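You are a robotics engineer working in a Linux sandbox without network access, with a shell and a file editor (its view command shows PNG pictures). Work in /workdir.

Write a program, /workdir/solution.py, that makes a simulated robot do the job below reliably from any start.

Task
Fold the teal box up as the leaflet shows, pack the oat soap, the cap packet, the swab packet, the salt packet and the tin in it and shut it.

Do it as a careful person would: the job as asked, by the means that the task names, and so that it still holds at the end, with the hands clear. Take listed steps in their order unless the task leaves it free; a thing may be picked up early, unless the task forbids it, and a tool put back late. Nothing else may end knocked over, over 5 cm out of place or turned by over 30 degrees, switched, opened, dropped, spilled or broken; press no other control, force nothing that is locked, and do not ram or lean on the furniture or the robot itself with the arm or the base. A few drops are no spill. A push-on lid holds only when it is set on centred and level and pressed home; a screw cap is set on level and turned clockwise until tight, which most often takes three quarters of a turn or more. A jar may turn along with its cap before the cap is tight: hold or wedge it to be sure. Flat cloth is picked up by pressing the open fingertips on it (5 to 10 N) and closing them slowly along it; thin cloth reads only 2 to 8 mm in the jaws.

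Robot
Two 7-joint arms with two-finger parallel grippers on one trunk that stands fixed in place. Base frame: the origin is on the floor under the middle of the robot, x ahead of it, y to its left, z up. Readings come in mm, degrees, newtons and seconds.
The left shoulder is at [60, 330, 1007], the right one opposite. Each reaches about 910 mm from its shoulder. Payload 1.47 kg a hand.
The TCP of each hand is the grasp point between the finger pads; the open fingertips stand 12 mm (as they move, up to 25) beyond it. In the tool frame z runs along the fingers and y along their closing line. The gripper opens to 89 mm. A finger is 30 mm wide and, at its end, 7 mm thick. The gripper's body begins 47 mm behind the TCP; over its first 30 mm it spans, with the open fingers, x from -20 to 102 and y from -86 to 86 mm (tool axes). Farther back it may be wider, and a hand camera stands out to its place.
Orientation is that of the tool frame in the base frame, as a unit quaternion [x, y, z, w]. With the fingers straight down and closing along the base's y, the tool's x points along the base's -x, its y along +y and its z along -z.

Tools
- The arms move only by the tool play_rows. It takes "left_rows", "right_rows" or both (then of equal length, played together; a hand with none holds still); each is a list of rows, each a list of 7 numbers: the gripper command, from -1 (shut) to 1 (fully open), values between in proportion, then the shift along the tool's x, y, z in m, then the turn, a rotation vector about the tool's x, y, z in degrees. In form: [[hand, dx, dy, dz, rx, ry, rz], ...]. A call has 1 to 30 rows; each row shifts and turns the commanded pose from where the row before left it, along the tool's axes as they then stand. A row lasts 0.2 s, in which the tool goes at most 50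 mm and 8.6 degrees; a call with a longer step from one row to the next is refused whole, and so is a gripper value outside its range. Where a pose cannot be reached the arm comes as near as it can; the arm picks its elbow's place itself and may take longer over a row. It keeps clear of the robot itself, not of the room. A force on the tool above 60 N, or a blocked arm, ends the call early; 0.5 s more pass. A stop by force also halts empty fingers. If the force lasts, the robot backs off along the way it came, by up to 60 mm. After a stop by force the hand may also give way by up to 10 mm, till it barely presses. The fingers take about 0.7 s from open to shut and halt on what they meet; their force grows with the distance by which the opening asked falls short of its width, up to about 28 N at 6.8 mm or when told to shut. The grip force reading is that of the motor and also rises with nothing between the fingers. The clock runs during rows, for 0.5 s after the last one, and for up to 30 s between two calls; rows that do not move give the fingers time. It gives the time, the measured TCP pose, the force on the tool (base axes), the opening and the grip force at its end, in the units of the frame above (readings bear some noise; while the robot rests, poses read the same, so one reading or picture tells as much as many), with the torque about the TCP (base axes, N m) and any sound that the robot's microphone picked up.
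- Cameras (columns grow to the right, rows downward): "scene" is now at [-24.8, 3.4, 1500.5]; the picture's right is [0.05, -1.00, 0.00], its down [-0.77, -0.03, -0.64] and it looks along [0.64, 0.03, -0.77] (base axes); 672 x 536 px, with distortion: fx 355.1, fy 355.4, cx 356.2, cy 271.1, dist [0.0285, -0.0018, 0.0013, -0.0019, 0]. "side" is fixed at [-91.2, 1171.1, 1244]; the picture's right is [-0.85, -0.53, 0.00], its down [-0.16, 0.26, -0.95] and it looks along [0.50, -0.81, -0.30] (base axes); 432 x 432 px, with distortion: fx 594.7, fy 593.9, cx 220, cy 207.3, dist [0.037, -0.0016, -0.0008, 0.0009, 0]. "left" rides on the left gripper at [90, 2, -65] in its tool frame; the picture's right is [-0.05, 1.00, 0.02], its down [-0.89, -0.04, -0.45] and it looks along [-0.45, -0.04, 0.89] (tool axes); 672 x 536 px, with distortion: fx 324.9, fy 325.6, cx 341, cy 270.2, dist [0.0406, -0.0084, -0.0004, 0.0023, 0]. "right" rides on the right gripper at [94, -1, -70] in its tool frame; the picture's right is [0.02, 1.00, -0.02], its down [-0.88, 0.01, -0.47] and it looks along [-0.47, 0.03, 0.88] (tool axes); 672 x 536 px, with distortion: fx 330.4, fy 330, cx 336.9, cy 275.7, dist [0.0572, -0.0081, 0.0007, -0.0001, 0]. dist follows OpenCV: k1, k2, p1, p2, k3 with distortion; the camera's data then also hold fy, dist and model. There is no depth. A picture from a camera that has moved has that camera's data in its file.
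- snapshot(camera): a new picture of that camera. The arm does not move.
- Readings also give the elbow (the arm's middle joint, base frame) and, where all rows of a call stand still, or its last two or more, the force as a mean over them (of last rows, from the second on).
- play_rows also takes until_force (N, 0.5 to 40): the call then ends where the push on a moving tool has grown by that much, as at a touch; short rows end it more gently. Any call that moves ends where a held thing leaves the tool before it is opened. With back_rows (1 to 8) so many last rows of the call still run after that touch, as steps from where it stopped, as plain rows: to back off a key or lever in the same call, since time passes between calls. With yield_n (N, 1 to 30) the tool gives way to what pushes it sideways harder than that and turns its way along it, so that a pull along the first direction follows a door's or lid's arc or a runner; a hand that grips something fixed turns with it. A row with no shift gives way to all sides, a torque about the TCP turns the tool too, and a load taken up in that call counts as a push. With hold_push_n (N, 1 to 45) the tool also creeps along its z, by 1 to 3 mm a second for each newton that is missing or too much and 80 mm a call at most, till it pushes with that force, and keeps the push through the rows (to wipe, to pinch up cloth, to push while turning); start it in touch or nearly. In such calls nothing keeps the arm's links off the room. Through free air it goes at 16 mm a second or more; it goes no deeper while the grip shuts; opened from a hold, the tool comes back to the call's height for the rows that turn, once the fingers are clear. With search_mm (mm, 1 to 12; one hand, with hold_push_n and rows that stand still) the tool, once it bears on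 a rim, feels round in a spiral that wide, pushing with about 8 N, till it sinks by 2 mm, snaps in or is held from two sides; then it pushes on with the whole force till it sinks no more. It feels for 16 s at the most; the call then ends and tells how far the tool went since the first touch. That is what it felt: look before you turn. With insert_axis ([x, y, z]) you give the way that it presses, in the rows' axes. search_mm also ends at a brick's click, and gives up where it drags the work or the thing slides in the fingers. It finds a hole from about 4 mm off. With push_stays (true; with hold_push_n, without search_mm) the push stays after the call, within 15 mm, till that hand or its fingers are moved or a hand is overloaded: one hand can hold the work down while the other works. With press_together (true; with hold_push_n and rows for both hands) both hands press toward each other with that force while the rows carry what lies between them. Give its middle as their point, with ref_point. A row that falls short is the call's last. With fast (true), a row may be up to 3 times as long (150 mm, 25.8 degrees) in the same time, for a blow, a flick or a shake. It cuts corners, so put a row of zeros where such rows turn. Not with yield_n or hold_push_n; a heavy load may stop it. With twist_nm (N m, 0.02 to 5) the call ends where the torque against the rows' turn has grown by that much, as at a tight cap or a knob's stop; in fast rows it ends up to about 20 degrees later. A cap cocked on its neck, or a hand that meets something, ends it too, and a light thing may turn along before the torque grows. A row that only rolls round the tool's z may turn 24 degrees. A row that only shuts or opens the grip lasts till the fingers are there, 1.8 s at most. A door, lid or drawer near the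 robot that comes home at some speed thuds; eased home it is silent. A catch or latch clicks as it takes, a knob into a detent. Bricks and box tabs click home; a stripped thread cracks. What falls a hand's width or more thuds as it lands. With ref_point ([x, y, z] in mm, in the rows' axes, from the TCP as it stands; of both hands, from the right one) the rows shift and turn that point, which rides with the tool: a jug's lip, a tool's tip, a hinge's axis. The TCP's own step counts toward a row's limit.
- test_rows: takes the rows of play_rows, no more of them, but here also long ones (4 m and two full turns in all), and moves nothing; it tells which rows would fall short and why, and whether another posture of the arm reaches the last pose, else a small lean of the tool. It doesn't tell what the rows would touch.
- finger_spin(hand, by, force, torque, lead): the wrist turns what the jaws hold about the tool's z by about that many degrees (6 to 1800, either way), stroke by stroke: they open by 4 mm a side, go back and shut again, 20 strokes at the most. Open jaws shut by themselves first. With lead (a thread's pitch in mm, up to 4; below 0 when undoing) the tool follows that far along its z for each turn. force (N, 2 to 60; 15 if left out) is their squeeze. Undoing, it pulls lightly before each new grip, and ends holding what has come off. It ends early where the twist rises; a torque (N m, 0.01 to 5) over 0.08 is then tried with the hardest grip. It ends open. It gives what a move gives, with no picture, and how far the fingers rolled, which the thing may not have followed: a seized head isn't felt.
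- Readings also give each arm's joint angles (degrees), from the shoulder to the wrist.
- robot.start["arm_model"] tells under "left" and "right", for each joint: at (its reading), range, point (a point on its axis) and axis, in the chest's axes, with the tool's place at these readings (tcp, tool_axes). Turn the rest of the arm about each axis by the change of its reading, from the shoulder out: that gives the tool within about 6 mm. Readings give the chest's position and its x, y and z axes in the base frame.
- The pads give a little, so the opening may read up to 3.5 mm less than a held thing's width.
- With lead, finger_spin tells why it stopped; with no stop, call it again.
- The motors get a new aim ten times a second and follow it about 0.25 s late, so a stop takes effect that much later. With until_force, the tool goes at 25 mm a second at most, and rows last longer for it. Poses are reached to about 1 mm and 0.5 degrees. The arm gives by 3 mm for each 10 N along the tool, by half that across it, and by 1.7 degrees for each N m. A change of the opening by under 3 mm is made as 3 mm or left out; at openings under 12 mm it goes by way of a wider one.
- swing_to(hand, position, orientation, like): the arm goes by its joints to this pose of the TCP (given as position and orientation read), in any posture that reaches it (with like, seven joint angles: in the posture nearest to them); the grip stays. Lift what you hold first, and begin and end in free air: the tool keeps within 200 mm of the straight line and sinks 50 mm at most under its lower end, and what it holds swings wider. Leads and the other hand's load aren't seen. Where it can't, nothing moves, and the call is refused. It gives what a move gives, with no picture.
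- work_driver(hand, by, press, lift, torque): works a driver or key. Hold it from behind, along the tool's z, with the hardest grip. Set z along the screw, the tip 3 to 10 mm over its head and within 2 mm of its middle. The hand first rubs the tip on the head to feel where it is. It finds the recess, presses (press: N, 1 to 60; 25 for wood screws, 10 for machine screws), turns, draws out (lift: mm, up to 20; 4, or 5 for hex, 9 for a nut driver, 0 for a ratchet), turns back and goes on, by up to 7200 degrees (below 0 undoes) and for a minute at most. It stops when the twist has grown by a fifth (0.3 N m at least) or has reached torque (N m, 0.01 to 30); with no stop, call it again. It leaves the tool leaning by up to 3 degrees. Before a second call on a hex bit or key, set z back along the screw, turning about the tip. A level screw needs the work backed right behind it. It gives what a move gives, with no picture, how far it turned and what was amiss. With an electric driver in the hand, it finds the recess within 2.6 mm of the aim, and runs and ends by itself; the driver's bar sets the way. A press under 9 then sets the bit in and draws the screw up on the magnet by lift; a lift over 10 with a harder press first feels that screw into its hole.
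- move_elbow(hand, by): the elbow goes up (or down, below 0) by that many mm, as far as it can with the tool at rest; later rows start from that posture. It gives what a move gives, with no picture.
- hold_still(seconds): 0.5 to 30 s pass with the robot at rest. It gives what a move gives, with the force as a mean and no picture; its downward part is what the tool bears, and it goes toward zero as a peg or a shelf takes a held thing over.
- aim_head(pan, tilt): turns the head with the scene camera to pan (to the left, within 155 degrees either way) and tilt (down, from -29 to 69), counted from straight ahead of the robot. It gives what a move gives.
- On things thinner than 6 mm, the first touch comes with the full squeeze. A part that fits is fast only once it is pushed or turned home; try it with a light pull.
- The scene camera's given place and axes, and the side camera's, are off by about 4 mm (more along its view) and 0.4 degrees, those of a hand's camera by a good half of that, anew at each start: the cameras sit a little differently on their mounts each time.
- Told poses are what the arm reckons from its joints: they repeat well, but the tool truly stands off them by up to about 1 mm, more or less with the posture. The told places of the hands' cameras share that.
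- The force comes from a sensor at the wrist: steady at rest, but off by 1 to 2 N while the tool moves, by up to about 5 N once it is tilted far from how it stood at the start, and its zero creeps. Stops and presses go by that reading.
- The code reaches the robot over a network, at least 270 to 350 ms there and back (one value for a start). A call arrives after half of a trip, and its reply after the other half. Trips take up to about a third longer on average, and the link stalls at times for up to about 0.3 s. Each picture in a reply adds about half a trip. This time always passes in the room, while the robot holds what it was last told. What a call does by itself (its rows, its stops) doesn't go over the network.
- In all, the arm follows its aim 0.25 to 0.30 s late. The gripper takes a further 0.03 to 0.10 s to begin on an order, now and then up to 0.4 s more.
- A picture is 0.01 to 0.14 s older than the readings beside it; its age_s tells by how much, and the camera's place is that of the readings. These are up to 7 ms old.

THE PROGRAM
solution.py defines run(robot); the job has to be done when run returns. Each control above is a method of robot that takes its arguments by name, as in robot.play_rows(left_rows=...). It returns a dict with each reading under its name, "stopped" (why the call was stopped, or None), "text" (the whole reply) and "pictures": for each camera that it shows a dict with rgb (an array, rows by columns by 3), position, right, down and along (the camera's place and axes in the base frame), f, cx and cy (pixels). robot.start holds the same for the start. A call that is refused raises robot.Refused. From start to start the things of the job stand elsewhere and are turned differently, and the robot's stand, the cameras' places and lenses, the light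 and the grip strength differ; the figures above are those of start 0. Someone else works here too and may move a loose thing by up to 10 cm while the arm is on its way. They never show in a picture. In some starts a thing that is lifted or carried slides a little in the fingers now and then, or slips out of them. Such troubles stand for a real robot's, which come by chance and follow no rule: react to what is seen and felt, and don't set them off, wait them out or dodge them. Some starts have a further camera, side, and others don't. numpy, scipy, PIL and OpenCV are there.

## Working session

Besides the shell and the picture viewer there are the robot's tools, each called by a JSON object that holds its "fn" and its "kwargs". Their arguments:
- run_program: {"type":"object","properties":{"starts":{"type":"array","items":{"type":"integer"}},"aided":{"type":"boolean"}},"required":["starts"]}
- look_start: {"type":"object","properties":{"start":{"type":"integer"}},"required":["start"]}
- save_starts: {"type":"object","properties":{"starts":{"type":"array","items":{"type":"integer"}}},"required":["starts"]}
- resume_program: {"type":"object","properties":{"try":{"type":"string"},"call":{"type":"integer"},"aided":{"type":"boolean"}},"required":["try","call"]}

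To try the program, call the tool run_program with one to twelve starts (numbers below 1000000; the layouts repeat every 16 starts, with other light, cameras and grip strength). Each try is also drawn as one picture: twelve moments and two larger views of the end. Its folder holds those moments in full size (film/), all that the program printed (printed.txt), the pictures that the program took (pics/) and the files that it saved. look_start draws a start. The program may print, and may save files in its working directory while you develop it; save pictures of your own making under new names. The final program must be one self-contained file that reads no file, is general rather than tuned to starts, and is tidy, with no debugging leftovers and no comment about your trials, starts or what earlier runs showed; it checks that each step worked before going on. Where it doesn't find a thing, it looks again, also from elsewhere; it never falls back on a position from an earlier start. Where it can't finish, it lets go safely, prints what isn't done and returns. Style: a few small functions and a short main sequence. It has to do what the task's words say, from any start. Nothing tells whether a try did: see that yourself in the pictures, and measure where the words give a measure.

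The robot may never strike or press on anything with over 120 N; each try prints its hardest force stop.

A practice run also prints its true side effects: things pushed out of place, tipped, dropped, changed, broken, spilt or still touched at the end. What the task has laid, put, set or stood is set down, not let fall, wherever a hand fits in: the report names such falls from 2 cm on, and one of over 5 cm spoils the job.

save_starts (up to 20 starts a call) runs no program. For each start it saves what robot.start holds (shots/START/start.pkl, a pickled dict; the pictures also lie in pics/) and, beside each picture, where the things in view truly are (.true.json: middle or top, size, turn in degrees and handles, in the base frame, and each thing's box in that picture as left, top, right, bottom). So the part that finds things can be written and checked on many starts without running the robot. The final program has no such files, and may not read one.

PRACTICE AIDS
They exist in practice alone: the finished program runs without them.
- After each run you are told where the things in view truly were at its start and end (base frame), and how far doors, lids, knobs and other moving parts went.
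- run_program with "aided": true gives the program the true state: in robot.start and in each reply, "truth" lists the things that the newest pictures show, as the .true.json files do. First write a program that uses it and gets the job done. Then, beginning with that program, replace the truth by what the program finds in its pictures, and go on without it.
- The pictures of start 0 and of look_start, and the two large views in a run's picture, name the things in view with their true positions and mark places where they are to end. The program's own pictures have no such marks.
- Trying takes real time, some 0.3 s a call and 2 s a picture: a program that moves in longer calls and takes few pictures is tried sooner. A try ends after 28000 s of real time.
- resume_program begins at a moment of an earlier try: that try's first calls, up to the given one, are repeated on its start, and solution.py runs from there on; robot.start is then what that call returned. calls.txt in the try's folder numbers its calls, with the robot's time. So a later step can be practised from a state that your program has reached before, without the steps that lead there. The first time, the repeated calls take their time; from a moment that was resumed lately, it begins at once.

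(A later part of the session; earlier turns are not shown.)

```bash
cd /workdir && cat src/1_core.py src/2_vision.py
```

```text
"""Fold the teal box, pack the five things in it and shut it.

Lengths are in mm, angles in degrees and forces in newtons. The box frame has its
origin in the middle of the box's floor, x pointing away from the robot and y towards
the lid. One hand pins the card while the other folds it: the "front" hand works at the
front wall's end of the blank, the "rear" hand at the lid's end.
"""
import re
from collections import namedtuple
from contextlib import suppress
from functools import cache, partial
from itertools import product

import cv2
import numpy as np
from scipy.ndimage import maximum_filter1d
from scipy.optimize import least_squares, linear_sum_assignment
from scipy.spatial import KDTree
from scipy.spatial.transform import Rotation as Rot

TRIES = 7


class Trouble(Exception):
    """A step did not work out."""


def vec(*values):
    return np.array(values, float)


def ray(angle):
    return vec(np.cos(np.radians(angle)), np.sin(np.radians(angle)))


def bearing(v):
    return float(np.degrees(np.arctan2(v[1], v[0])))


def nearest(angle, to, period=360):
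    return to + (angle - to + period / 2) % period - period / 2


def spin(axis, angle):
    return Rot.from_rotvec(np.multiply(axis, angle), degrees=True)


def steps(start, end, size):
    return np.linspace(start, end, 2 + int(abs(end - start) / size))


def blend(keys, count):
    """Rows of numbers that lead through the keys in so many steps each."""
    return [row for a, b in zip(keys, keys[1:]) for row in np.linspace(a, b, count + 1)[1:]]


# ---------------------------------------------------------------- arms

UP = vec(0, 0, 1)
TIP = vec(0, 0, 24.3)       # middle of the shut fingers' end, in the tool frame
TOE = vec(15, 0, 24.3)      # its edge on the camera's side
HEEL = vec(-15, 0, 24.3)    # its other edge
LENS = vec(92, 0, -67)
LENS_TILT = 27
CAMERA_ERROR = vec(2.5, 2.5, 2.5, .25, .25, .25, .007, .15, .15)    # its usual size; see View
CLEAR_HEIGHT = 1000         # above everything but the leaflet
FAST, SLOW = 45, 11         # mm a row, in free air and near things

# The tool, turned by `turn`, has its point `at` on `point`; it gets there at `pace`.
Pose = namedtuple('Pose', 'point turn at gap pace', defaults=(TIP, 0, SLOW))


def tool(heading, lean=0, towards=0):
    """Fingers down, the camera on the side `heading`, the wrist leaning `towards`."""
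    return spin(vec(*ray(towards + 90), 0), lean) * spin(UP, heading) * spin((1, 0, 0), 180)


def lean_and_heading(turn):
    shaft = -turn.apply(UP)
    lean = vec(*ray(bearing(shaft) + 90), 0) * np.degrees(np.arccos(np.clip(shaft[2], -1, 1)))
    return lean, bearing((spin(lean, -1) * turn).apply((1, 0, 0)))


def finger_length(gap):
    return float(np.interp(gap, (0, 11, 22, 44, 67, 89), (24.3, 25.1, 24.9, 23.3, 19.2, 12)))


class Arm:
    """One arm, with the pose that it was last told to take."""

    def __init__(self, rig, name):
        self.rig, self.name = rig, name
        self.side = 1 if name == 'left' else -1
        self.shoulder = vec(60, 330 * self.side, 1007)
        self.gap = self.read('finger_gap')
        self.sync()

    def read(self, key):
        return self.rig.reply[f'{self.name}_{key}']

    def force(self):
        return vec(*self.read('force'))

    def where(self, at=TIP):
        return self.read('position') + Rot.from_quat(self.read('orientation')).apply(at)

    def sync(self):
        self.tcp, self.turn = vec(*self.read('position')), Rot.from_quat(self.read('orientation'))

    def stretch(self, tcp, turn):
        """Distance from the shoulder to the wrist's bending joint."""
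        offset = turn.inv().apply(tcp - self.shoulder) - 247 * UP
        return np.hypot(np.hypot(*offset[:2]) - 76, offset[2])

    def can_turn_to(self, pose):
        roll = lean_and_heading(pose.turn)[1] - bearing(pose.point - self.shoulder)
        return abs(nearest(roll + 10 * self.side, 0)) < 160

    def resolve(self, pose):
        """TCP and turn for a pose, leaning towards the shoulder where the reach needs it."""
        axis = vec(*ray(bearing(pose.point - self.shoulder) - 90), 0)
        for lean in np.arange(0, 45, .5):
            turn = spin(axis, lean) * pose.turn
            tcp = pose.point - turn.apply(pose.at)
            if self.stretch(tcp, turn) < 637:
                break
        return tcp, turn

    def route(self, poses):
        """The poses, filled in to one (tcp, turn, gap) a row."""
        forearm = self.where(-247 * UP) - self.read('elbow')
        tcp, (lean, heading) = self.tcp, lean_and_heading(self.turn)
        heading = nearest(heading, bearing(forearm) + self.side * self.read('joint angles')[6])
        route = []
        for pose in poses:
            goal, turn = self.resolve(pose)
            to_lean, to_heading = lean_and_heading(turn)
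            to_heading = nearest(to_heading, heading)
            if abs(to_heading - heading) > 40:    # go round the way that the wrist allows
                to_heading = nearest(to_heading, bearing(goal - self.shoulder) - 10 * self.side)
            swing = np.hypot(np.linalg.norm(to_lean - lean), to_heading - heading)
            count = int(max(np.linalg.norm(goal - tcp) / pose.pace, swing / 7.2)) + 1
            for f in np.arange(1, count + 1) / count:
                turn = spin(lean + f * (to_lean - lean), 1) * tool(heading + f * (to_heading - heading))
                route.append((tcp + f * (goal - tcp), turn, pose.gap))
            tcp, lean, heading = goal, to_lean, to_heading
        return route

    def row(self, tcp, turn, gap):
        shift = self.turn.inv().apply(tcp - self.tcp) / 1000
        roll = (self.turn.inv() * turn).as_rotvec(degrees=True)
        self.tcp, self.turn, self.gap = tcp, turn, gap
        return [float(v) for v in (np.clip(gap / 44.4 - 1, -1, 1), *shift, *roll)]

    def moved(self, shift=0, **changes):
        """The present pose, shifted."""
        return Pose(self.tcp + shift, self.turn, 0 * UP, self.gap)._replace(**changes)

    def follow(self, *poses, **options):
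        return self.rig.follow({self: poses}, **options)

    def feel_to(self, *poses):
        """Go through poses gently; nothing ought to be in the way."""
        if self.follow(*poses, until_force=5):
            raise Trouble('the fingers met something on their way')

    def give(self, force):
        """How far the arm yields to a force on the tool."""
        out = self.tcp - self.shoulder
        span, axes = np.hypot(*out[:2]), spin(UP, bearing(out))
        compliance = vec((550, 0, .48 * span), (0, 1.65 * span, 0), (.48 * span, 0, 1.13 * span))
        return axes.apply(compliance @ axes.inv().apply(force) / 1000)

    def eased(self, share=1):
        """The pose in which the push on the tool is gone, or more than that."""
        return self.moved(self.give(share * self.force()), pace=6)

    def bear(self, force, dwell=0):
        """Shift the aim by as much as brings the force on the tool to this one."""
        self.follow(self.moved(-self.give(force - self.force()), pace=3.5), dwell=dwell)

    def press(self, newtons):
        """Bear down on what is under the fingers."""
        drift = self.force() * (1, 1, 0)
        for _ in range(6):
            self.bear(newtons * UP + drift)
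            if self.force()[2] > .8 * newtons:
                return
        raise Trouble('the fingers found nothing to press on')

    def rise(self, height):
        """Ease off whatever the fingers press on, then go straight up to a height."""
        rise = height - self.where()[2]
        if rise > 20:
            eased = self.give(1.2 * self.force()) * (np.linalg.norm(self.force()) > 5)
            self.follow(*[self.moved(eased + up * UP, pace=pace) for up, pace in ((0, 6), (10, SLOW), (rise, FAST))])

    def settle(self, pose):
        """Go to a pose in free air by the joints, with the elbow up."""
        tcp, turn = self.resolve(pose)
        out = bearing(tcp - self.shoulder)
        roll = nearest(lean_and_heading(turn)[1] - out, -10 * self.side)
        self.rig.reply = self.rig.robot.swing_to(
            hand=self.name, position=tcp.tolist(), orientation=turn.as_quat().tolist(),
            like=[-self.side * out, 0, 0, 115, 0, 65, self.side * roll])
        self.rig.wait()
        self.sync()

    def park(self):
        rest = Pose(vec(330, 560 * self.side, 1050), tool(0))
        if np.linalg.norm(self.where() - rest.point) > 5:
            self.settle(rest)

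    def withdraw(self):
        """Let go of the card and take the hand aside."""
        if self.where()[2] < CLEAR_HEIGHT - 100:
            self.follow(self.eased())
            self.follow(self.moved(gap=max(self.gap, 16)), dwell=.6)
        self.rise(CLEAR_HEIGHT)
        self.park()


class Rig:
    """The robot, with its latest readings."""

    def __init__(self, robot):
        self.robot = robot
        self.wait()
        self.arms = self.left, self.right = Arm(self, 'left'), Arm(self, 'right')
        self.clicks = 0
        self.camera_errors = {name: 0 * CAMERA_ERROR for name in ('left', 'right', 'scene')}
        self.colour_gains = {name: np.ones(3) for name in self.camera_errors}

    def wait(self, seconds=.5):
        self.reply = self.robot.hold_still(seconds=seconds)

    def follow(self, plans, dwell=0, heed_slips=True, **options):
        """Lead arms through their poses together. Tells whether a wanted touch ended it."""
        routes = {arm: arm.route(poses) for arm, poses in plans.items()}
        ahead = range(max(map(len, routes.values())) + int(dwell * 5))
        while ahead:
            rows = {f'{arm.name}_rows': [arm.row(*route[min(i, len(route) - 1)]) for i in ahead[:30]]
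                    for arm, route in routes.items()}
            self.reply = self.robot.play_rows(**rows, **options)
            self.clicks += self.reply['text'].count('click')
            stop, played = self.reply['stopped'], 30
            if stop or 'out of reach' in self.reply['text']:
                short = max(np.linalg.norm(arm.tcp - arm.read('position')) for arm in routes)
                for arm in self.arms if stop else routes:
                    arm.sync()
                if stop and 'until_force' in options:
                    return True
                if not heed_slips and (slip := re.search(r'row (\d+).*left the tool', stop or '')):
                    played = max(1, int(slip[1]))
                elif stop or short > 8:
                    raise Trouble(stop or 'a pose is out of reach')
            ahead = ahead[played:]
        return False

    def withdraw(self):
        lower, higher = sorted(self.arms, key=lambda arm: arm.tcp[2])
        with suppress(Trouble, self.robot.Refused):    # the other arm may be in its way
            higher.withdraw()
        lower.withdraw()
        higher.withdraw()

    def look(self, camera):
        picture = self.robot.snapshot(camera=camera)['pictures'][camera]
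        return View(picture, self.camera_errors[camera], self.colour_gains[camera])


# ---------------------------------------------------------------- cameras


class Frame(namedtuple('Frame', 'origin yaw flip', defaults=(0, 1))):
    """A level frame; with flip -1 its y axis is mirrored."""

    @property
    def axes(self):
        return spin(UP, self.yaw).as_matrix() * (1, self.flip, 1)

    def world(self, points):
        return self.origin + np.asarray(points, float) @ self.axes.T

    def local(self, points):
        return (points - self.origin) @ self.axes

    def moved(self, shift, turn=0):
        return Frame(self.world(shift), self.yaw + self.flip * turn, self.flip)

    def pose(self, point, turn, at=TIP, gap=0, pace=SLOW):
        mirror = (1, self.flip, 1)
        return Pose(self.world(point), Rot.from_matrix(self.axes @ turn.as_matrix() * mirror), at * mirror, gap, pace)

    def grid(self, xs, ys):
        return self.world(np.stack(np.meshgrid(xs, ys, 0, indexing='ij'), -1)[:, :, 0])


class View:
    """A picture, with its camera's error (shift, turn, zoom and the tilt of its arm) and colour gains."""

    def __init__(self, picture, error, gains):
        self.picture, self.error, self.gains = picture, error, gains
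        self.rgb = cv2.GaussianBlur(picture['rgb'].astype(np.float32), (0, 0), .7)

    def tint(self, burn=1):
        """The colours apart from their brightness; a burnt-out channel counts so many times."""
        red, green, blue = cv2.split(self.rgb * np.float32(self.gains * np.interp(self.rgb, (236, 248), (1, burn))) + 1)
        return np.dstack([red - blue, 2 * green - red - blue]) / (red + green + blue)[..., None]

    def lines(self):
        """The edges in the picture, as vectors of their strength and twice their direction."""
        light = np.log(self.rgb + 20)
        runs = cv2.Sobel(light, -1, 0, 1) - 1j * cv2.Sobel(light, -1, 1, 0)
        strength = np.linalg.norm(runs, axis=2) + 1e-6
        lines = np.pad(((runs ** 2).sum(2) * np.tanh(2 * strength) / strength ** 2)[4:-4, 4:-4], 4)
        return np.dstack([lines.real, lines.imag])

    def edges(self):
        return np.linalg.norm(self.lines(), axis=2)

    def project(self, points):
        camera = self.picture
        axes = spin((*self.error[7:], 0), 1).apply([camera[axis] for axis in ('right', 'down', 'along')])
        seen = (points - camera['position']) @ (spin(self.error[3:6], 1).as_matrix() @ axes).T + self.error[:3]
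        flat = seen[..., :2] / np.maximum(seen[..., 2:], 1)
        k1, k2, p1, p2, _ = camera['dist']
        square = np.minimum((flat ** 2).sum(-1, keepdims=True), 3)
        scale = 1 + self.error[6] + k1 * square + k2 * square ** 2 + 2 * np.clip(flat, -2, 2) @ vec([p2], [p1])
        return (flat * scale + square * (p2, p1)) * (camera['f'], camera['fy']) + (camera['cx'], camera['cy'])

    def sample(self, image, points):
        return pick(image, self.project(points))

    def along(self, lines, points, runs):
        """How strongly the lines at these points run in these directions."""
        run = np.angle((self.project(points + runs) - self.project(points)) @ (1, 1j))
        return (self.sample(lines, points) @ (1, 1j) / np.exp(2j * run)).real

    def cover(self, faces):
        """The part of the picture that these faces take up."""
        mask = np.zeros(self.rgb.shape[:2], np.float32)
        for face in faces:
            cv2.fillPoly(mask, [np.int32(np.clip(self.project(face), -5000, 5000) * 16)], 1, shift=4)
        return mask


def pick(image, pixels):
    return cv2.remap(image, np.float32(np.clip(pixels, -9, 9999)), None, cv2.INTER_LINEAR,
                     borderMode=cv2.BORDER_REPLICATE)


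def rim(faces, spacing):
    """Points along the faces' edges, and the edges' directions there."""
    edges = [(a, b - a) for face in faces for a, b in zip(face, np.roll(face, -1, 0))]
    marks = [(a + f * run, run / np.linalg.norm(run)) for a, run in edges
             for f in steps(0, 1, spacing / np.linalg.norm(run))[1:-1]]
    return np.swapaxes(marks, 0, 1)


def match(plan, cell, faces, yaws, border):
    """Per cell of a top view: how well the faces stand out there, and at which yaw."""
    half = int((np.linalg.norm(np.vstack(faces), axis=1).max() + border) / cell) + 1
    scores = []
    for yaw in yaws:
        inside = np.zeros((2 * half + 1,) * 2, np.uint8)
        for face in faces:
            corners = spin(UP, yaw).apply(face)[:, 1::-1] / cell + half
            cv2.fillPoly(inside, [np.int32(corners * 16)], 1, shift=4)
        around = (cv2.distanceTransform(1 - inside, cv2.DIST_L2, 3) * cell <= border) - inside
        scores.append(cv2.filter2D(plan, -1, inside / inside.sum() - around / around.sum()))
    return np.max(scores, 0), np.asarray(yaws)[np.argmax(scores, 0)]


def best(scores):
    return np.unravel_index(np.argmax(scores), np.shape(scores))


def trace(view, image, frame, faces, reach):
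    """Points of the faces' silhouette, its normals, and where the image falls off along them."""
    points, runs = rim(faces, 4)
    pixels = view.project(frame.world(points))
    normals = (view.project(frame.world(points + runs)) - pixels) @ vec((0, 1), (-1, 0))
    normals /= np.linalg.norm(normals, axis=1, keepdims=True) + 1e-9
    offsets = np.arange(-reach - 2, reach + 2.1, .25)
    cover = pick(view.cover(map(frame.world, faces)), pixels[:, None] + normals[:, None] * vec([-2.5], [2.5]))
    facing = cover[:, 0] - cover[:, 1]
    normals *= np.sign(facing)[:, None]
    profile = pick(image, pixels[:, None] + normals[:, None] * offsets[:, None])
    falls = profile[:, :-12] - profile[:, 12:] + profile[:, 4:-8] - profile[:, 8:-4]
    found = offsets[6:-6][falls.argmax(1)]
    good = (abs(facing) > .9) & (abs(found) < reach) & np.all((pixels > 4) & (pixels < vec(*image.shape[::-1]) - 5), 1)
    good &= falls.max(1) > .3 * np.percentile(image, 99.5)
    return points[good], normals[good], (pixels + found[:, None] * normals)[good]


def misfits(views, traces, frame):
    return np.concatenate([((view.project(frame.world(points)) - found) * normals).sum(1)
                           for view, (points, normals, found) in zip(views, traces)])


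def align(views, images, frame, faces, errors=(), find_height=False):
    """The frame in which the faces fit the views, and how many rim points agree.

    The camera errors that are given are adjusted along with it.
    """
    def apply(guess):
        for error, share in zip(errors, guess[4:].reshape(-1, len(CAMERA_ERROR))):
            error[:] = share * CAMERA_ERROR
        return frame.moved(guess[:3] * (1, 1, find_height), guess[3])

    def residuals(guess):
        return np.r_[np.arctan(misfits(views, traces, apply(guess))), .05 * guess[:4], 2 * guess[4:]]

    guess = np.zeros(4 + len(errors) * len(CAMERA_ERROR))
    for reach in 16, 8, 4, 2.5:
        traces = [trace(view, image, frame, faces, reach) for view, image in zip(views, images)]
        guess = least_squares(residuals, np.r_[0, 0, 0, 0, guess[4:]], method='lm', ftol=1e-5).x
        frame = apply(guess)
    return frame, int((abs(misfits(views, traces, frame)) < 1.5).sum())
```

```bash
cd /workdir && cat src/3_box.py src/4_table.py
```

```text
# ---------------------------------------------------------------- the box

CARD = 1.6
TEAL = vec(63, 123, 117)
DESK_HEIGHT = 750           # only where the search begins
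LID_RESTS = (32, 0), (40, 22), (85, 55), (90, 90)    # back wall and lid: open, fallen back, ajar, shut
SIDES = 'far side', 'near side'
Panel = namedtuple('Panel', 'parent hinge out length corners')


def panel(parent, hinge, out, *profile):
    """A panel of the flat blank; its profile is (depth, from, to) from the hinge outward."""
    frame = Frame(vec(*hinge, 0), out)
    corners = [(depth, start, 0) for depth, start, _ in profile] + [(depth, end, 0) for depth, _, end in profile[::-1]]
    return Panel(parent, frame.origin, out, profile[-1][0], frame.world(corners))


def mirrored(right, parent):
    return Panel(parent, right.hinge * (-1, 1, 1), 180 - right.out, right.length, right.corners * (-1, 1, 1))


PANELS = {
    'floor': panel(None, (0, -88.3), 90, (0, -83.4, 83.4), (174.3, -83.4, 83.4)),
    'far side': panel('floor', (83.4, 0), 0, (0, -85.8, 83.6), (53.1, -85.8, 83.6)),
    'far front ear': panel('far side', (83.4, -85.8), -90, (0, 1, 52.4), (38, 1, 52.4), (58.5, 1, 42)),
    'far back ear': panel('far side', (83.4, 83.6), 90, (0, -52.4, -1), (38, -52.4, -1), (58.5, -42, -1)),
    'front wall': panel('floor', (0, -88.3), -90, (0, -83.4, 83.4), (54, -83.4, 83.4)),
    'wall top': panel('front wall', (0, -142.3), -90, (0, -80.3, 80.3), (4.9, -80.3, 80.3)),
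    'inner wall': panel('wall top', (0, -147.2), -90, (0, -80.3, 80.3), (51.5, -78, 78)),
    'back wall': panel('floor', (0, 86), 90, (0, -83.4, 83.4), (54.1, -83.4, 83.4)),
    'lid': panel('back wall', (0, 140.1), 90, (0, -80.3, 80.3), (166.7, -80.3, 80.3)),
    'far wing': panel('lid', (80.3, 0), 0, (0, 146, 301.5), (10, 148, 298), (19, 153, 295), (30, 167, 291),
                      (46.2, 197, 285.5)),
    'flap': panel('lid', (0, 306.8), 90, (0, -75, 75), (46.2, -64, 64)),
}
PANELS.update({name.replace('far', 'near'): mirrored(far, far.parent.replace('far', 'near'))
               for name, far in PANELS.items() if 'far' in name})


def creases(name):
    """The panels whose creases lie between a panel and the floor."""
    return [] if name == 'floor' else [name, *creases(PANELS[name].parent)]


def box_faces(angles, names=PANELS):
    """The corners of the panels, with the creases at these angles."""
    faces = []
    for name in names:
        face = PANELS[name].corners
        for hinged in creases(name):
            part = PANELS[hinged]
            face = part.hinge + spin(vec(*ray(part.out - 90), 0), angles.get(hinged, 0)).apply(face - part.hinge)
        faces.append(face)
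    return faces


def tealness(view):
    teal = view.rgb @ np.float32((-1, .6, .4))
    return np.clip(teal + 15, 0, None) / (np.percentile(teal, 99) + 16)


def find_box(view, start, guesses, turn):
    """The rough place of the box, anywhere on the table, and the guess at its angles that fits best."""
    grid = Frame(start.origin * UP).grid(np.arange(100, 1100, 6), np.arange(-700, 700, 6))
    finds = []
    for angles in guesses:
        frame = start
        for _ in range(2):    # what stands up looks different once the box has moved
            lens = view.picture['position'] - frame.origin
            faces = [frame.world(face) - frame.origin for face in box_faces(angles)]
            shadows = [lens + (face - lens) * lens[2] / (lens[2] - face[:, 2:]) for face in faces]
            scores, turns = match(view.sample(tealness(view), grid), 6, shadows, range(-turn, turn, 3), 25)
            spot = best(scores)
            frame = Frame(grid[spot], nearest(frame.yaw + turns[spot], 0), frame.flip)
        finds.append((scores[spot], frame, angles))
    score, *found = max(finds, key=lambda find: find[0])
    if score < .35:
        raise Trouble('the box is not in view')
    return found


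def likeness(view, shapes):
    """For each list of faces: how well the view shows their edges, with teal inside."""
    lines, scores = cv2.GaussianBlur(view.lines(), (0, 0), 1.2), []
    for faces in shapes:
        inside = view.sample(view.rgb, rim([.85 * face + .15 * face.mean(0) for face in faces], 5)[:1])
        scores.append(view.along(lines, *rim(faces, 3)[:, None]).mean() - np.mean(inside @ (1, -.7, 0) > 15))
    return vec(*scores)


def overflow(views, frame, faces):
    """The teal just outside the faces' silhouette, as a share of that just inside."""
    outer = inner = 1
    for view in views:
        cover, teal = view.cover(map(frame.world, faces)), tealness(view) > .6
        beyond, within = (cv2.distanceTransform(np.uint8(cover == side), cv2.DIST_L2, 3)[teal] for side in (0, 1))
        outer, inner = outer + np.sum((3 < beyond) & (beyond < 12)), inner + np.sum((0 < within) & (within < 9))
    return outer / inner


class Box:
    """The box on the table: its frame, the angles of its creases and the hands' roles."""

    def __init__(self, rig, site, frame):
        self.rig, self.site, self.frame = rig, site, frame
        self.rear, self.front = rig.arms[::frame.flip]
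        self.angles, self.overfold = dict.fromkeys(PANELS, 0), dict.fromkeys(PANELS, 0)
        self.packed = {}    # the things in it, in its own frame
        self.misfit = .2    # how far the views may differ from this model

    def pose(self, *details, **more):
        return self.frame.pose(*details, **more)

    def locate(self, leeway=np.inf, slack=0):
        """Fit the frame to what the cameras show now."""
        cameras = [arm.name for arm in self.rig.arms if self.frame.local(arm.where(LENS))[2] > 75]
        views, faces = [*map(self.rig.look, ['scene', *cameras])], box_faces(self.angles)
        frame, agreeing = align(views, [*map(tealness, views)], self.frame, faces)
        if (overflow(views, frame, faces) > self.misfit + slack
                or agreeing < 120 or np.linalg.norm(frame.origin - self.frame.origin) > leeway):
            raise Trouble('the box is not as expected')
        self.frame = frame
        return views

    def overlook(self, slack=0):
        """Locate the box with both hands looking in from above its ends."""
        for arm in self.front, self.rear:
            with suppress(self.rig.robot.Refused):
                self.stand_by(arm, 0, 215)
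        return self.locate(slack=slack)

    def search(self, name):
        """After a mishap, find the box anew, and the angles of the panel that was in work."""
        self.rig.withdraw()
        self.misfit += .07
        rests = LID_RESTS if name in creases('lid') else ()
        guesses = [self.angles] + [{**self.angles, 'back wall': wall, 'lid': lid} for wall, lid in rests]
        self.frame, self.angles = find_box(self.rig.look('scene'), self.frame, guesses, 39)
        views = self.overlook(np.inf)
        for hinged in creases(name if name in PANELS else 'back wall')[::-1]:
            self.measure(hinged, views)
        self.locate(slack=.15)

    def measure(self, name, views):
        """The angle of a panel's crease that fits the views best."""
        moving = [other for other in PANELS if other == name or name in creases(other) and self.angles[other] > -10]
        angles = np.arange(-30, 109, 1.5)
        shapes = [[*map(self.frame.world, box_faces({**self.angles, name: angle}, moving))] for angle in angles]
        self.angles[name] = angles[np.argmax(sum(likeness(view, shapes) for view in views))]
        return self.angles[name]

    def check(self, arm, name, wanted, slack=10):
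        """Look at a fold from two heights; if it is short, the next try folds it further."""
        views = []
        for height in 110, 170:
            self.lift(arm, height)
            views.append(self.rig.look(arm.name))
        if 'side' in PANELS[name].parent:    # an ear pulls its side outward
            self.measure(PANELS[name].parent, views)
        lack = wanted - self.measure(name, views)
        if lack > slack:
            self.overfold[name] += 5 * (lack < 30)
            raise Trouble(f'the {name} sprang back too far')

    def lift(self, arm, height=110):
        arm.rise(self.frame.origin[2] + height)

    def stand_by(self, arm, heading=None, distance=330):
        """Take a hand back to its own end of the box."""
        end = 1 if arm is self.rear else -1
        rest = self.pose((0, 75 + distance * end, 240), tool(90 * end if heading is None else heading))
        if self.frame.local(arm.where())[2] < 200:
            self.lift(arm, 130)
            arm.follow(arm.moved(rest.point - arm.where(), pace=FAST))
        arm.settle(rest)

    def visit(self, arm, pose, height=110):
        """Come down to a pose from above."""
        self.lift(arm, height)
        arm.follow(*[pose._replace(point=vec(*pose.point[:2], self.frame.origin[2] + level), pace=FAST)
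                     for level in (height, height - 30)])
        arm.feel_to(pose)

    def pin(self, arm, x, y, lean=28):
        """Hold the card down with shut fingers, leaning away from the other hand."""
        away = 90 if arm is self.rear else -90
        self.visit(arm, self.pose((x, y, 8), tool(away, lean, away), TOE))
        arm.press(min(32, 28 / np.linalg.norm(arm.give(UP))))    # a stretched arm bears less
        self.locate(10)


# ---------------------------------------------------------------- the table and the things

LEAFLET = vec((0, 214, 0), (0, -214, 0), (154, -214, 261), (154, 214, 261))
THING_HEIGHT = 19
SURE, FAINT = .58, .38      # how well a picture matches a thing

# A thing's usual size, the share by which that may differ and the width of its printed
# border; then its tint, and how far the light may shift that.
Kind = namedtuple('Kind', 'length width play border tint spread')
KINDS = {
    'oat soap': Kind(63, 43, .08, 4, (.24, .12), .14),
    'cap packet': Kind(50, 50, .005, 4, (.105, -.12), .11),
    'swab packet': Kind(76, 34, .08, 0, (.025, .005), .11),
    'salt packet': Kind(56, 40, .08, 4, (-.045, -.17), .115),
    'tin': Kind(45, 45, .08, 4, (.39, -.06), .175),
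}


def find_table(scene, close_views, blank):
    """A frame on the table's near edge, and how far the table goes to either side."""
    lines = [view.lines() * (cv2.dilate(tealness(view), np.ones((7, 7))) < .5)[..., None]
             for view in (scene, *close_views)]
    finds = []
    for yaw in np.arange(-16, 16, .25):
        frame = Frame((blank.origin[2] - CARD / 2) * UP, yaw)
        depths = np.arange(210, frame.local(blank.world((0, 75, 0)))[0] - 20)
        grid = frame.grid(depths, np.arange(-560, 560, 10))
        seen = [view.along(image, grid, frame.axes[:, 1]).mean(1) for view, image in zip((scene, *close_views), lines)]
        scores = seen[0] * (np.mean(seen[1:], 0).clip(0) + .03)
        finds.append((scores.max(), frame.moved((depths[scores.argmax()], 0, 0))))
    table, edges = max(finds, key=lambda find: find[0])[1], np.linalg.norm(lines[0], axis=2)
    sides = []
    for across in np.arange(-400, -860, -2), np.arange(400, 860, 2):
        lines = np.percentile(scene.sample(edges, table.grid(np.arange(20, 500, 10), across)), 25, 0)
        sides.append(across[np.argmax(lines > .3 * lines.max() + .7 * np.median(lines[:50]))])
    return table, sides


def find_leaflet(view, table):
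    edges, points = cv2.GaussianBlur(view.edges(), (0, 0), 1), rim([LEAFLET], 25)[0]
    places = table.grid(np.arange(260, 520, 5), np.arange(-400, 400, 5)).reshape(-1, 1, 3)
    yaws = np.arange(-30, 31, 1.5)
    turn, place = best([view.sample(edges, places + spin(UP, yaw).apply(points)).mean(1) for yaw in yaws])
    return Frame(places[place, 0], yaws[turn])


Thing = namedtuple('Thing', 'score name frame length width')


def footprint(thing):
    if thing.name == 'tin':
        return vec(*[(*ray(angle), 0) for angle in range(0, 360, 45)]) * thing.width / 2
    return vec((1, 1, 0), (-1, 1, 0), (-1, -1, 0), (1, -1, 0)) * (thing.length / 2, thing.width / 2, 0)


def spot_thing(view, name, centre, radius, rivals=()):
    """Where four edges of the thing's size close round its colour, near a point, and no rival fits better."""
    kind, span, finds = KINDS[name], np.arange(-radius, radius), []
    light, straight = np.log(view.rgb + 20), .4 if name == 'tin' else .85
    tinted = np.max([weight * np.exp(-(np.linalg.norm(tint - full * vec(*kind.tint), axis=2) / kind.spread) ** 4)
                     for tint in map(view.tint, (1, 1.2, 1.45))
                     for full, weight in ((1.1, 1), (.85, 1), (.55, .6))], 0)    # glare pales it
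    tinted = np.float32(tinted * np.interp(view.rgb.max(2), (50, 110), (0, 1)))

    def mean(image, length, width):
        return cv2.blur(image, (int(width) | 1, int(length) | 1))

    for yaw in range(-90, 90, 3):
        grid = Frame(centre, yaw).grid(span, span)
        pixels = view.project(grid + THING_HEIGHT * UP)
        slopes = [np.linalg.norm(slope, axis=2) for slope in np.gradient(pick(light, pixels), axis=(0, 1))]
        ends = mean(np.tanh(15 * slopes[0]), 0, straight * kind.width)
        sides = mean(np.tanh(15 * slopes[1]), straight * kind.length, 0)
        colour = mean(pick(tinted, pixels), *vec(*kind[:2]) * max(straight, .7))
        claimed = [np.linalg.norm(grid - rival.frame.origin, axis=2) < 25 for rival in rivals]
        for scale in np.arange(.9, 1.11, .034):
            long, wide = (round(scale * size / 2) for size in kind[:2])
            scores = colour * (np.roll(ends, long, 0) * np.roll(ends, -long, 0)
                               * np.roll(sides, wide, 1) * np.roll(sides, -wide, 1)) ** .25
            for rival, near in zip(rivals, claimed):
                scores[near & (scores < rival.score)] = 0
            spot = best(scores)
            finds.append(Thing(scores[spot], name, Frame(grid[spot], yaw), scale * kind.length, scale * kind.width))
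    return max(finds, key=lambda thing: thing.score)


def outer_width(view, thing, heading, width):
    """A thing's width across a heading, where a printed border may have passed for its edge."""
    top, kind = Frame(thing.frame.origin + THING_HEIGHT * UP, heading), KINDS[thing.name]
    reaches, outer = width / 2 + np.arange(-4, kind.border, .25), 0
    for side in 1, -1:
        profile = view.sample(view.rgb, top.grid(range(-12, 13), side * reaches)).mean(0)
        change = np.linalg.norm(np.gradient(np.log(profile + 20), axis=0), axis=1)
        outer += reaches[change >= .35 * change.max()].max()
    usual = min(kind[:2], key=lambda size: abs(size - width))
    return np.clip(outer if outer > width + 1.5 else width, usual * (1 - kind.play), usual * (1 + kind.play))


def find_things(view, grid, hidden):
    """Rough places of the things: printed blobs on a 3 mm grid over the table, told apart by tint."""
    pixels = view.project(grid + THING_HEIGHT / 2 * UP)
    free = pick(cv2.dilate(np.maximum(hidden, tealness(view) > .5), np.ones((3, 3))), pixels) < .1
    plan = pick(view.rgb, pixels)
    tints = cv2.GaussianBlur(pick(view.tint(), pixels), (0, 0), 2)
    plan[~free] = np.median(plan[free], 0)
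    change = np.log((plan + 20) / (cv2.medianBlur(np.uint8(plan), 51) + 20.))
    odd = np.tanh(9 * np.linalg.norm(change - .8 * change.mean(2, keepdims=True), axis=2)) * free
    printed = cv2.GaussianBlur(pick(view.edges(), pixels) * free, (0, 0), 5)
    places, costs = [], []
    for _ in range(10):
        blobs = cv2.GaussianBlur(odd, (0, 0), 5, borderType=cv2.BORDER_CONSTANT) * printed ** .7
        spot = best(blobs)
        places.append(grid[spot])
        costs.append([np.linalg.norm(tints[spot] - kind.tint) / kind.spread - 2 * np.log(blobs[spot] + .01)
                      for kind in KINDS.values()])
        odd[np.linalg.norm(grid - grid[spot], axis=2) < 42] = 0
    return dict(zip(KINDS, vec(*places)[linear_sum_assignment(np.transpose(costs))[1]]))
```

```bash
cd /workdir && cat src/6_pack.py src/7_main.py; cat build.sh dev/res.py dev/hic.sh
```

```text
# ---------------------------------------------------------------- picking and placing

Site = namedtuple('Site', 'table sides leaflet station places')
Grasp = namedtuple('Grasp', 'cost pose width awry room')

# Where each thing goes in the box: x, y, and whether the jaws take it by its ends.
SLOTS = {'oat soap': (-48, -25, True), 'cap packet': (-35, 46, False), 'swab packet': (41, -28, False),
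         'salt packet': (0, -27, True), 'tin': (35, 46, False)}


@cache
def hand_shape(gap):
    """Points on the edges of the hand and its camera, in the tool frame."""
    finger, knuckle = gap / 2, 52 + .38 * gap
    flank = vec((15, finger + 7, 24), (15, finger + 12, 14), (15, finger + 15, -28), (15, knuckle, -36),
                (22, knuckle, -65), (45, 40, -85), (40, 40, -260))
    flank = np.vstack([flank, flank[::-1] * (-1, 1, 1)])
    camera = vec((30, 23, -60), (110, 23, -58), (121, 23, -80), (40, 23, -110))
    return rim([shape * (1, side, 1) for shape in (flank, camera) for side in (1, -1)], 8)[0]


def search_table(box):
    """Rough places of all the things, from the head's camera."""
    box.rig.withdraw()
    scene, (table, (right, left), leaflet, *_) = box.rig.look('scene'), box.site
    hidden = scene.cover([leaflet.world(LEAFLET), leaflet.world(LEAFLET * (1.25, 1, 0))])
    return find_things(scene, table.grid(np.arange(6, 600, 3), np.arange(right + 20, left - 20, 3)), hidden)


def look_down_at(rig, place):
    """The arm on that side, and its camera's view of the place from above."""
    arm, other = rig.arms[::1 if place[1] > 0 else -1]
    other.park()
    offset = (place - arm.shoulder)[:2]
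    heading = bearing(offset) + arm.side * np.interp(np.linalg.norm(offset), (350, 550), (80, 0))
    arm.settle(Pose(place + 400 * UP, tool(heading, LENS_TILT, heading + 180), LENS))
    arm.follow(arm.moved(gap=89))
    return arm, rig.look(arm.name)


def likely_places(box, name):
    """Where to look for a thing, and how good a likeness has to be there."""
    yield box.site.places[name], SURE
    yield search_table(box)[name], SURE
    for place in box.frame.origin, *box.site.table.grid((110, 270), np.arange(-500, 501, 200)).reshape(-1, 3):
        yield place, SURE
    yield box.site.places[name], FAINT
    yield search_table(box)[name], FAINT


def find_thing(box, name):
    """The arm that is over the thing, the thing and its neighbours."""
    for place, least in likely_places(box, name):
        for _ in range(2):
            arm, view = look_down_at(box.rig, place)
            others = [spot_thing(view, other, at, 80) for other, at in box.site.places.items()
                      if other != name and np.linalg.norm(at - place) < 200]
            thing = spot_thing(view, name, place, 170, others)
            if thing.score < least or box.site.table.local(thing.frame.origin)[0] < 0:
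                break
            if np.linalg.norm(thing.frame.origin - place) < 50:
                box.site.places[name] = thing.frame.origin
                return arm, thing, [other for other in others if other.score > FAINT
                                    and np.linalg.norm(other.frame.origin - thing.frame.origin) > 25]
            place = thing.frame.origin
    raise Trouble(f'the {name} is nowhere to be seen')


def obstacles(box, others):
    leaflet = box.site.leaflet
    faces = [leaflet.world(LEAFLET * (1, share, 1)) for share in np.linspace(.04, 1, 13)]
    faces += [leaflet.world([(0, y, 0), (154, y, 261), (193, y, 0)]) for y in (-170, 170)]
    faces += [other.frame.world(footprint(other) + z * UP) for other in others for z in (8, 19)]
    walls = rim(box_faces(box.angles), 5)[0]
    return np.vstack([rim(faces, 5)[0], box.frame.world(walls[walls[:, 2] > 5])])


def choose_grasp(arm, thing, around):
    """The best grasp: upright, wide open and as the slot asks, if room and reach allow."""
    styles = [(pitch, 22, 0, 4) for pitch in range(-35, 31, 5)] + [(0, 13, aside, 10) for aside in (-8, 0, 8)]
    grasps, around = [], KDTree(around)
    for quarter, (pitch, play, aside, height) in product(range(0, 360, 15 if thing.name == 'tin' else 90), styles):
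        ends = quarter % 180 == 90 and thing.length > thing.width
        width, heading = thing.length if ends else thing.width, thing.frame.yaw + quarter
        pose = Pose(thing.frame.origin + (height + (6, 15) @ abs(ray(pitch))) * UP, tool(heading, pitch, heading),
                    vec(aside, 0, finger_length(width) - 6), min(width + play, 89))
        tcp = pose.point - pose.turn.apply(pose.at)
        if arm.stretch(tcp, pose.turn) > 633 or not arm.can_turn_to(pose):
            continue
        swept = np.vstack([hand_shape(pose.gap) - rise * UP for rise in range(0, 280, 40)]
                          + [hand_shape(width - 8), hand_shape(width - 26)])    # no wall may come between the jaws
        room = min(30, around.query(tcp + pose.turn.apply(swept), distance_upper_bound=30)[0].min())
        awry = abs(pitch) + 20 * (ends != SLOTS[thing.name][2])
        cost = (awry + height + abs(aside) + np.interp(room, (0, 5, 15, 30), (250, 60, 2, 0)) + 6 * max(0, width - 72)
                + (pose.turn * arm.turn.inv()).magnitude() / 3.5)
        grasps.append(Grasp(cost, pose, width, awry, room))
    if not grasps:
        raise Trouble(f'the {thing.name} is out of reach')
    return min(grasps, key=lambda grasp: grasp.cost)


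def pick_up(arm, thing, pose, width):
    shaft = -pose.turn.apply(UP)
    arm.follow(*[pose._replace(point=pose.point + shaft * rise / shaft[2], pace=FAST) for rise in (280, 150, 60)])
    view = arm.rig.look(arm.name)
    again = spot_thing(view, thing.name, thing.frame.origin, 70)
    if again.score < .3 or np.linalg.norm(again.frame.origin - thing.frame.origin) > 18:
        raise Trouble(f'the {thing.name} has moved')
    width = outer_width(view, again, lean_and_heading(pose.turn)[1], width)
    arm.feel_to(pose)
    for squeeze in np.arange(4, 13, 3.05):    # by the least steps: a hard grip crushes a packet
        arm.follow(arm.moved(gap=width - squeeze), dwell=.8, heed_slips=False)
        if arm.read('grasp_force') > 1.7:
            return
    raise Trouble(f'the jaws missed the {thing.name}')


def raised(route, around):
    """A route's poses, raised in a single arch over whatever is in the way of the hand and its load."""
    load = Frame(TIP).grid(range(-40, 41, 10), (-25, 0, 25)).reshape(-1, 3)
    shape, plan = np.vstack([hand_shape(route[0][2]), load]), KDTree(around[:, :2])
    lifts = []
    for tcp, turn, _ in route:
        points = tcp + turn.apply(shape)
        pairs = KDTree(points[:, :2]).sparse_distance_matrix(plan, 14, output_type='ndarray')
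        lifts.append(np.max(around[pairs['j'], 2] - points[pairs['i'], 2] + 16, initial=0))
    lifts = maximum_filter1d(lifts, 3)
    lifts = np.minimum(np.maximum.accumulate(lifts), np.maximum.accumulate(lifts[::-1])[::-1])
    return [Pose(tcp + lift * UP, turn, 0 * UP, gap, 30) for (tcp, turn, gap), lift in zip(route, lifts)]


def carry(box, arm, goal, around):
    """Take what the hand holds over a pose by the lowest way: straight, or along a lane beside the box."""
    arm.follow(arm.moved((THING_HEIGHT + 11) * UP))
    (_, start, level), (_, end, _) = box.frame.local(vec(arm.where(goal.at), goal.point))
    goal = goal._replace(point=vec(*goal.point[:2], arm.where(goal.at)[2]), gap=arm.gap, pace=20)
    turns = arm.turn, goal.turn, box.pose(UP, tool(-90)).turn
    lanes = [[goal._replace(point=box.frame.world((x, y, level)), turn=turn) for y, turn in zip((start, end), pair)]
             for x in (90, 145, 175) for pair in product(turns, turns)]
    ways = [raised(arm.route([arm.moved(), *lane, goal]), around)
            for lane in ([], *lanes) if all(map(arm.can_turn_to, lane))]
    arm.follow(*min(ways, key=lambda way: sum(pose.point[2] - arm.tcp[2] + 10 for pose in way)))
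    arm.follow(arm.moved((goal.point - arm.where(goal.at)) * (1, 1, 0)))    # small errors add up on a long way


def set_down(box, arm, grasp):
    """Lower what the hand still holds until it stands, let go of it and rise."""
    for landings in range(4):
        height = arm.where(grasp.at)[2] - grasp.point[2]
        if arm.read('grasp_force') < 1 or landings and height < 14:
            break
        if landings:    # it has come down on a wall's edge
            inward = vec(*ray(bearing(box.frame.origin - arm.where(grasp.at))), 0)
            arm.follow(arm.moved(4 * UP), arm.moved(4 * UP + inward * height / 8))
        arm.follow(arm.moved((grasp.point[2] - 6 - arm.where(grasp.at)[2]) * UP), until_force=3)
    arm.follow(arm.moved(gap=min(89, arm.read('finger_gap') + 9)), dwell=.8)
    arm.follow(arm.moved(60 * UP))
    arm.rise(CLEAR_HEIGHT)


def outside(frame, points, x, ys):
    """How far points lie outside the strip up to x and between the ys of a frame."""
    local = frame.local(points)
    return np.hypot(np.maximum(abs(local[..., 0]) - x, 0), local[..., 1] - np.clip(local[..., 1], *ys))


def leeway(box, points):
    """How far points are from the work on the blank, on its way to the station and there."""
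    station = box.site.station
    swept = [outside(frame, points, 150, (-215, 370)) for frame in between(box.frame, station)]
    return np.min([outside(box.frame, points, 180, (-40, 70)), *swept, outside(station, points, 180, (-250, 400))], 0)


def spare_spot(box, arm, name):
    table, (right, left), *_, places = box.site
    spots = table.grid(np.arange(70, 260, 10), np.arange(right + 70, left - 70, 10)).reshape(-1, 3)
    reach = np.linalg.norm((spots - arm.shoulder)[:, :2], axis=1)
    apart = np.min([np.linalg.norm(spots - at, axis=1) for other, at in places.items() if other != name], 0)
    free = (leeway(box, spots) > 70) & (300 < reach) & (reach < 690)
    costs = np.linalg.norm(spots - places[name], axis=1) + 10 * np.maximum(0, 130 - apart) + 1e4 * ~free
    return spots[np.argmin(costs)]


def free_slot(box, thing):
    """The place and heading nearest to a thing's slot at which it fits in, along with the fingers."""
    *slot, ends = SLOTS[thing.name]
    grid = Frame(0 * UP).grid(np.arange(-120, 120), np.arange(-120, 120))
    taken = 10. * (abs(grid).max(2) > 82)
    for other in box.packed.values():
        taken += outside(other.frame, grid, other.length / 2, (-other.width / 2, other.width / 2)) == 0
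    held, free = (thing.length, thing.width) if ends else (thing.width, thing.length)
    size, detour = (int(held) + 28 | 1, int(free) | 1), np.linalg.norm(grid[..., :2] - slot, axis=2)
    crowded = 3000 * cv2.GaussianBlur(taken, (0, 0), 2.5)
    turned, *spot = best([25 * ends - detour - cv2.blur(crowded, size),
                          25 * (not ends) - detour - cv2.blur(crowded, size[::-1])])
    return grid[tuple(spot)], -90 * turned


def move_thing(box, arm, thing, around, grasp, slot=None):
    """Take a thing to a slot or, if there is none or the grasp is not fit for it, to a spare spot."""
    pose = grasp.pose
    if slot and not grasp.awry:
        goal = box.pose(slot[0], tool(slot[1]), pose.at)
    else:
        goal = pose._replace(point=spare_spot(box, arm, thing.name))
    try:
        pick_up(arm, thing, pose, grasp.width)
        carry(box, arm, goal, around)
    finally:
        box.site.places[thing.name] = vec(*arm.where(pose.at)[:2], box.site.table.origin[2])
        set_down(box, arm, pose)


def clear_away(box, name):
    for _ in range(TRIES):
        arm, thing, others = find_thing(box, name)
        if leeway(box, thing.frame.origin) > 50:
            return
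        around = obstacles(box, others)
        move_thing(box, arm, thing, around, choose_grasp(arm, thing, around))
    raise Trouble(f'the {name} is still in the way')


def nudge(box, seat):
    """Press on a thing that lies against a wall of the box, and slide it inward."""
    arm, inward = box.rear, np.clip(-seat.origin / 2, -16, 16) * (1, 1, 0)
    box.stand_by(box.front)
    box.stand_by(arm)
    hold_ridge(box)
    box.visit(arm, box.pose(np.clip(seat.origin, -62, 62) + 62 * UP, tool(0)))
    arm.follow(arm.moved(-55 * UP), until_force=2)
    arm.press(5)
    arm.follow(arm.moved(box.frame.axes @ inward, pace=3))
    box.rig.withdraw()


def pack(box, name, slack=9):
    """Move a thing until it is seen in the box, clear of where the lid's wings and flap come down."""
    box.packed.pop(name, None)
    for _ in range(TRIES):
        arm, thing, others = find_thing(box, name)
        if outside(box.frame, thing.frame.origin, 83, (-88, 86)) < 100:
            box.locate(slack=.15)
        around = obstacles(box, others)
        grasp, slot = choose_grasp(arm, thing, around), free_slot(box, thing)
        seat = Frame(box.frame.local(thing.frame.origin), box.frame.flip * (thing.frame.yaw - box.frame.yaw))
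        astray = abs(vec(*seat.origin - slot[0], nearest(seat.yaw, 0, 90) * (name != 'tin'))).max()
        jutting = outside(box.frame, thing.frame.world(footprint(thing)), 76, (-77, 88)).max()
        cramped = grasp.room < 6 and abs(seat.origin).max() < 83
        if not jutting and (astray < slack or cramped):
            box.packed[name] = thing._replace(frame=seat)
            return
        if cramped:
            nudge(box, seat)
        else:
            move_thing(box, arm, thing, around, grasp, slot)
    raise Trouble(f'the {name} is not in its place')


def check_on(box, name):
    pack(box, name, np.inf)


# ---------------------------------------------------------------- the job

def find_blank(view):
    origin, yaw, _ = find_box(view, Frame(DESK_HEIGHT * UP), [{}], 180)[0]
    rough = Frame(origin, nearest(yaw, 0, 180), 1 if -90 <= yaw < 90 else -1)
    return align([view], [tealness(view)], rough, box_faces({}), find_height=True)[0]


def feel_card(arm, view, blank):
    """The height of the card's middle, by a touch where nothing lies on it."""
    spots = blank.grid((0,), (0, 70, 140, 210))
    bare = spots[best(view.sample(cv2.blur(np.float32(tealness(view) > .5), (61, 61)), spots).round(1))]
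    arm.follow(Pose(bare + 45 * UP, tool(90), pace=FAST))
    if not arm.follow(arm.moved(-80 * UP, pace=3), until_force=3):
        raise Trouble('the fingers did not reach the table')
    height = arm.where()[2] - CARD / 2
    arm.rise(CLEAR_HEIGHT)
    return height


def work_place(table, flip):
    """Along the table's edge, between the arms, with the near panels overhanging."""
    start = table.moved((108, 0, 0))
    return start.moved((0, -120 * flip - start.origin[1], CARD / 2))._replace(flip=flip)


def survey(rig):
    """Find the blank, take the table's height by touch, and tune the cameras on the blank."""
    rig.withdraw()
    rig.reply = rig.robot.aim_head(pan=0, tilt=52)
    blank, views = find_blank(rig.look('scene')), []
    middle = np.minimum(blank.world((0, 75, 390)), (560, 1e4, 1e4))
    for arm in rig.arms:
        for heading in 90 * arm.side, -90 * arm.side:
            arm.follow(Pose(middle + (0, heading, 0), tool(heading), LENS, 89, FAST))
            views.append(rig.look(arm.name))
        if arm is rig.right:
            height = feel_card(arm, views[-1], blank)
        arm.park()
    scene = rig.look('scene')
    if np.linalg.norm(find_blank(scene).origin - blank.origin) > 12:
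        raise Trouble('the blank has moved')
    blank.origin[2] = height
    every = [scene, *views]
    blank = align(every, [*map(tealness, every)], blank, box_faces({}), rig.camera_errors.values())[0]
    for view in every:    # only part of the difference is the camera's cast: the card's colour varies too
        view.gains[:] = (TEAL / np.median(view.rgb[tealness(view) > .5], 0)) ** .6
    table, sides = find_table(scene, views, blank)
    box = Box(rig, Site(table, sides, find_leaflet(scene, table), work_place(table, blank.flip), {}), blank)
    box.site.places.update(search_table(box))
    return box


def plan(box):
    """The steps of the job, in the leaflet's order."""
    # The table's edge would catch the fingers where the near side is flush with it.
    flush = abs(box.site.table.local(box.frame.world((-140, 50, 0)))[0]) < 14
    first, second = SIDES if flush else SIDES[::-1]
    return [*[(clear_away, name) for name in KINDS], (look_over, 'box'),
            (fold_up, first), (draw_near, first), (fold_up, second),
            *[(fold_in, f'{side} {end} ear') for end in ('front', 'back') for side in ('near', 'far')],
            *[(square_up, side) for side in SIDES],
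            (wedge_up, 'inner wall'), (crease, 'wall top'), (roll_over, 'inner wall'),
            (fold_up, 'far wing'), (fold_up, 'near wing'), (fold_up, 'flap'),
            (touch_up, 'far wing'), (touch_up, 'near wing'), (swing_up, 'back wall'),
            *[(step, name) for step in (pack, check_on) for name in SLOTS], (look_over, 'box'), (shut, 'lid')]


def resume(box, name):
    box.search(name)
    look_over(box, name)


def persist(robot, step, recover):
    """Take a step; where it goes wrong, recover and take it anew."""
    for failures in range(TRIES):
        try:
            if failures:
                recover()
            return step()
        except (Trouble, robot.Refused) as trouble:
            print(f'A step went wrong: {trouble}.')
    raise Trouble(f'{TRIES} tries failed')


def run(robot):
    rig, undone = Rig(robot), [(survey, 'table')]
    try:
        box = persist(robot, partial(survey, rig), rig.withdraw)
        undone = plan(box)
        while undone:
            step, name = undone[0]
            persist(robot, partial(step, box, name), partial(resume, box, name))
            undone.pop(0)
        print('The box is folded, packed and shut.')
    except Trouble:
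        print('Not done:', ', '.join(f"{step.__name__.replace('_', ' ')} the {name}" for step, name in undone))
    with suppress(Trouble):
        persist(robot, rig.withdraw, rig.wait)
#!/bin/bash
# build.sh [dev]
cd /workdir; cat src/*.py ${1:+dev/shim.py} > solution.py; python3 -m py_compile solution.py && wc -l solution.py
# res.py RUN CALL codefile : solution.py = src + shim + stub that goes on from that call
import sys,pickle,glob,subprocess,numpy as np
run,call,code=sys.argv[1],int(sys.argv[2]),open(sys.argv[3]).read()
exec(open('/workdir/dev/off.py').read()); run=sys.argv[1]
R=rec(run); E,GA=R[0]['E'],R[0]['GA']
ok=[r for r in R if r['box']]
r=([r for r in ok if r['n']>call] or ok[-1:])[0]
b=([x for x in ok if x['n']<=call] or [r])[-1]
def lit(x):
    if isinstance(x,np.ndarray): return f'np.array({x.tolist()})'
    if isinstance(x,dict): return '{'+', '.join(f'{k!r}: {lit(v)}' for k,v in x.items())+'}'
    if isinstance(x,(tuple,list)): return '('+''.join(lit(v)+', ' for v in x)+')'
    return repr(x.item() if isinstance(x,np.generic) else x)
subprocess.run(['/workdir/build.sh','dev'])
s=r.get('site')
open('/workdir/solution.py','a').write(f'''
def run(robot):
    G['spy'] = robot = Spy(robot); robot.n = {call}; G['rig'] = rig = Rig(robot)
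    for k, v in {lit(E)}.items(): rig.camera_errors[k][:len(v)] = v
    for k, v in {lit(GA)}.items(): rig.colour_gains[k][:] = v
    G['box'] = box = Box(rig, {f"Site(Frame(*{lit(s[0])}), {lit(s[1])}, Frame(*{lit(s[2])}), Frame(*{lit(s[3])}), {lit(s[4])})" if s else None}, Frame(*{lit(r['box'][0])})); box.angles.update({lit(b['box'][1])})
    def go_on(first, last=None):
        P = plan(box); N = [f.__name__ + ' ' + n for f, n in P]
        for step, name in P[N.index(first):last and N.index(last) + 1]: persist(robot, partial(step, box, name), partial(resume, box, name))
    for arm in rig.arms:
        if arm.gap < 15: arm.gap = 0
        if np.linalg.norm(arm.force()) > 3: arm.tcp = arm.tcp - arm.give(arm.force())
    try:
'''+''.join('        '+l+'\n' for l in code.strip().split('\n'))+'''    except Exception: note(traceback.format_exc()[-700:], tstr())
    finish()
''')
#!/bin/bash
# hiccups of a run prefix
for d in /workdir/runs/$1_start*; do echo "## $(basename $d)"; awk '/=====/{s=$0} /PRINT A|PRINT Not|!!|awry|Trace/{ if ($0 !~ /heard: click, click$/) {if (s!="") print s; s=""; if (p ~ /measure|locate/) print p; print}} {p=$0}' <(grep -v "\] stops so far: [0-9]*$" $d/log.txt) | sed 's/A step went wrong: //; s/; the commanded pose is now the measured one//; s/ t[0-9]*\]/]/' | cut -c1-${2:-220}; done
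```

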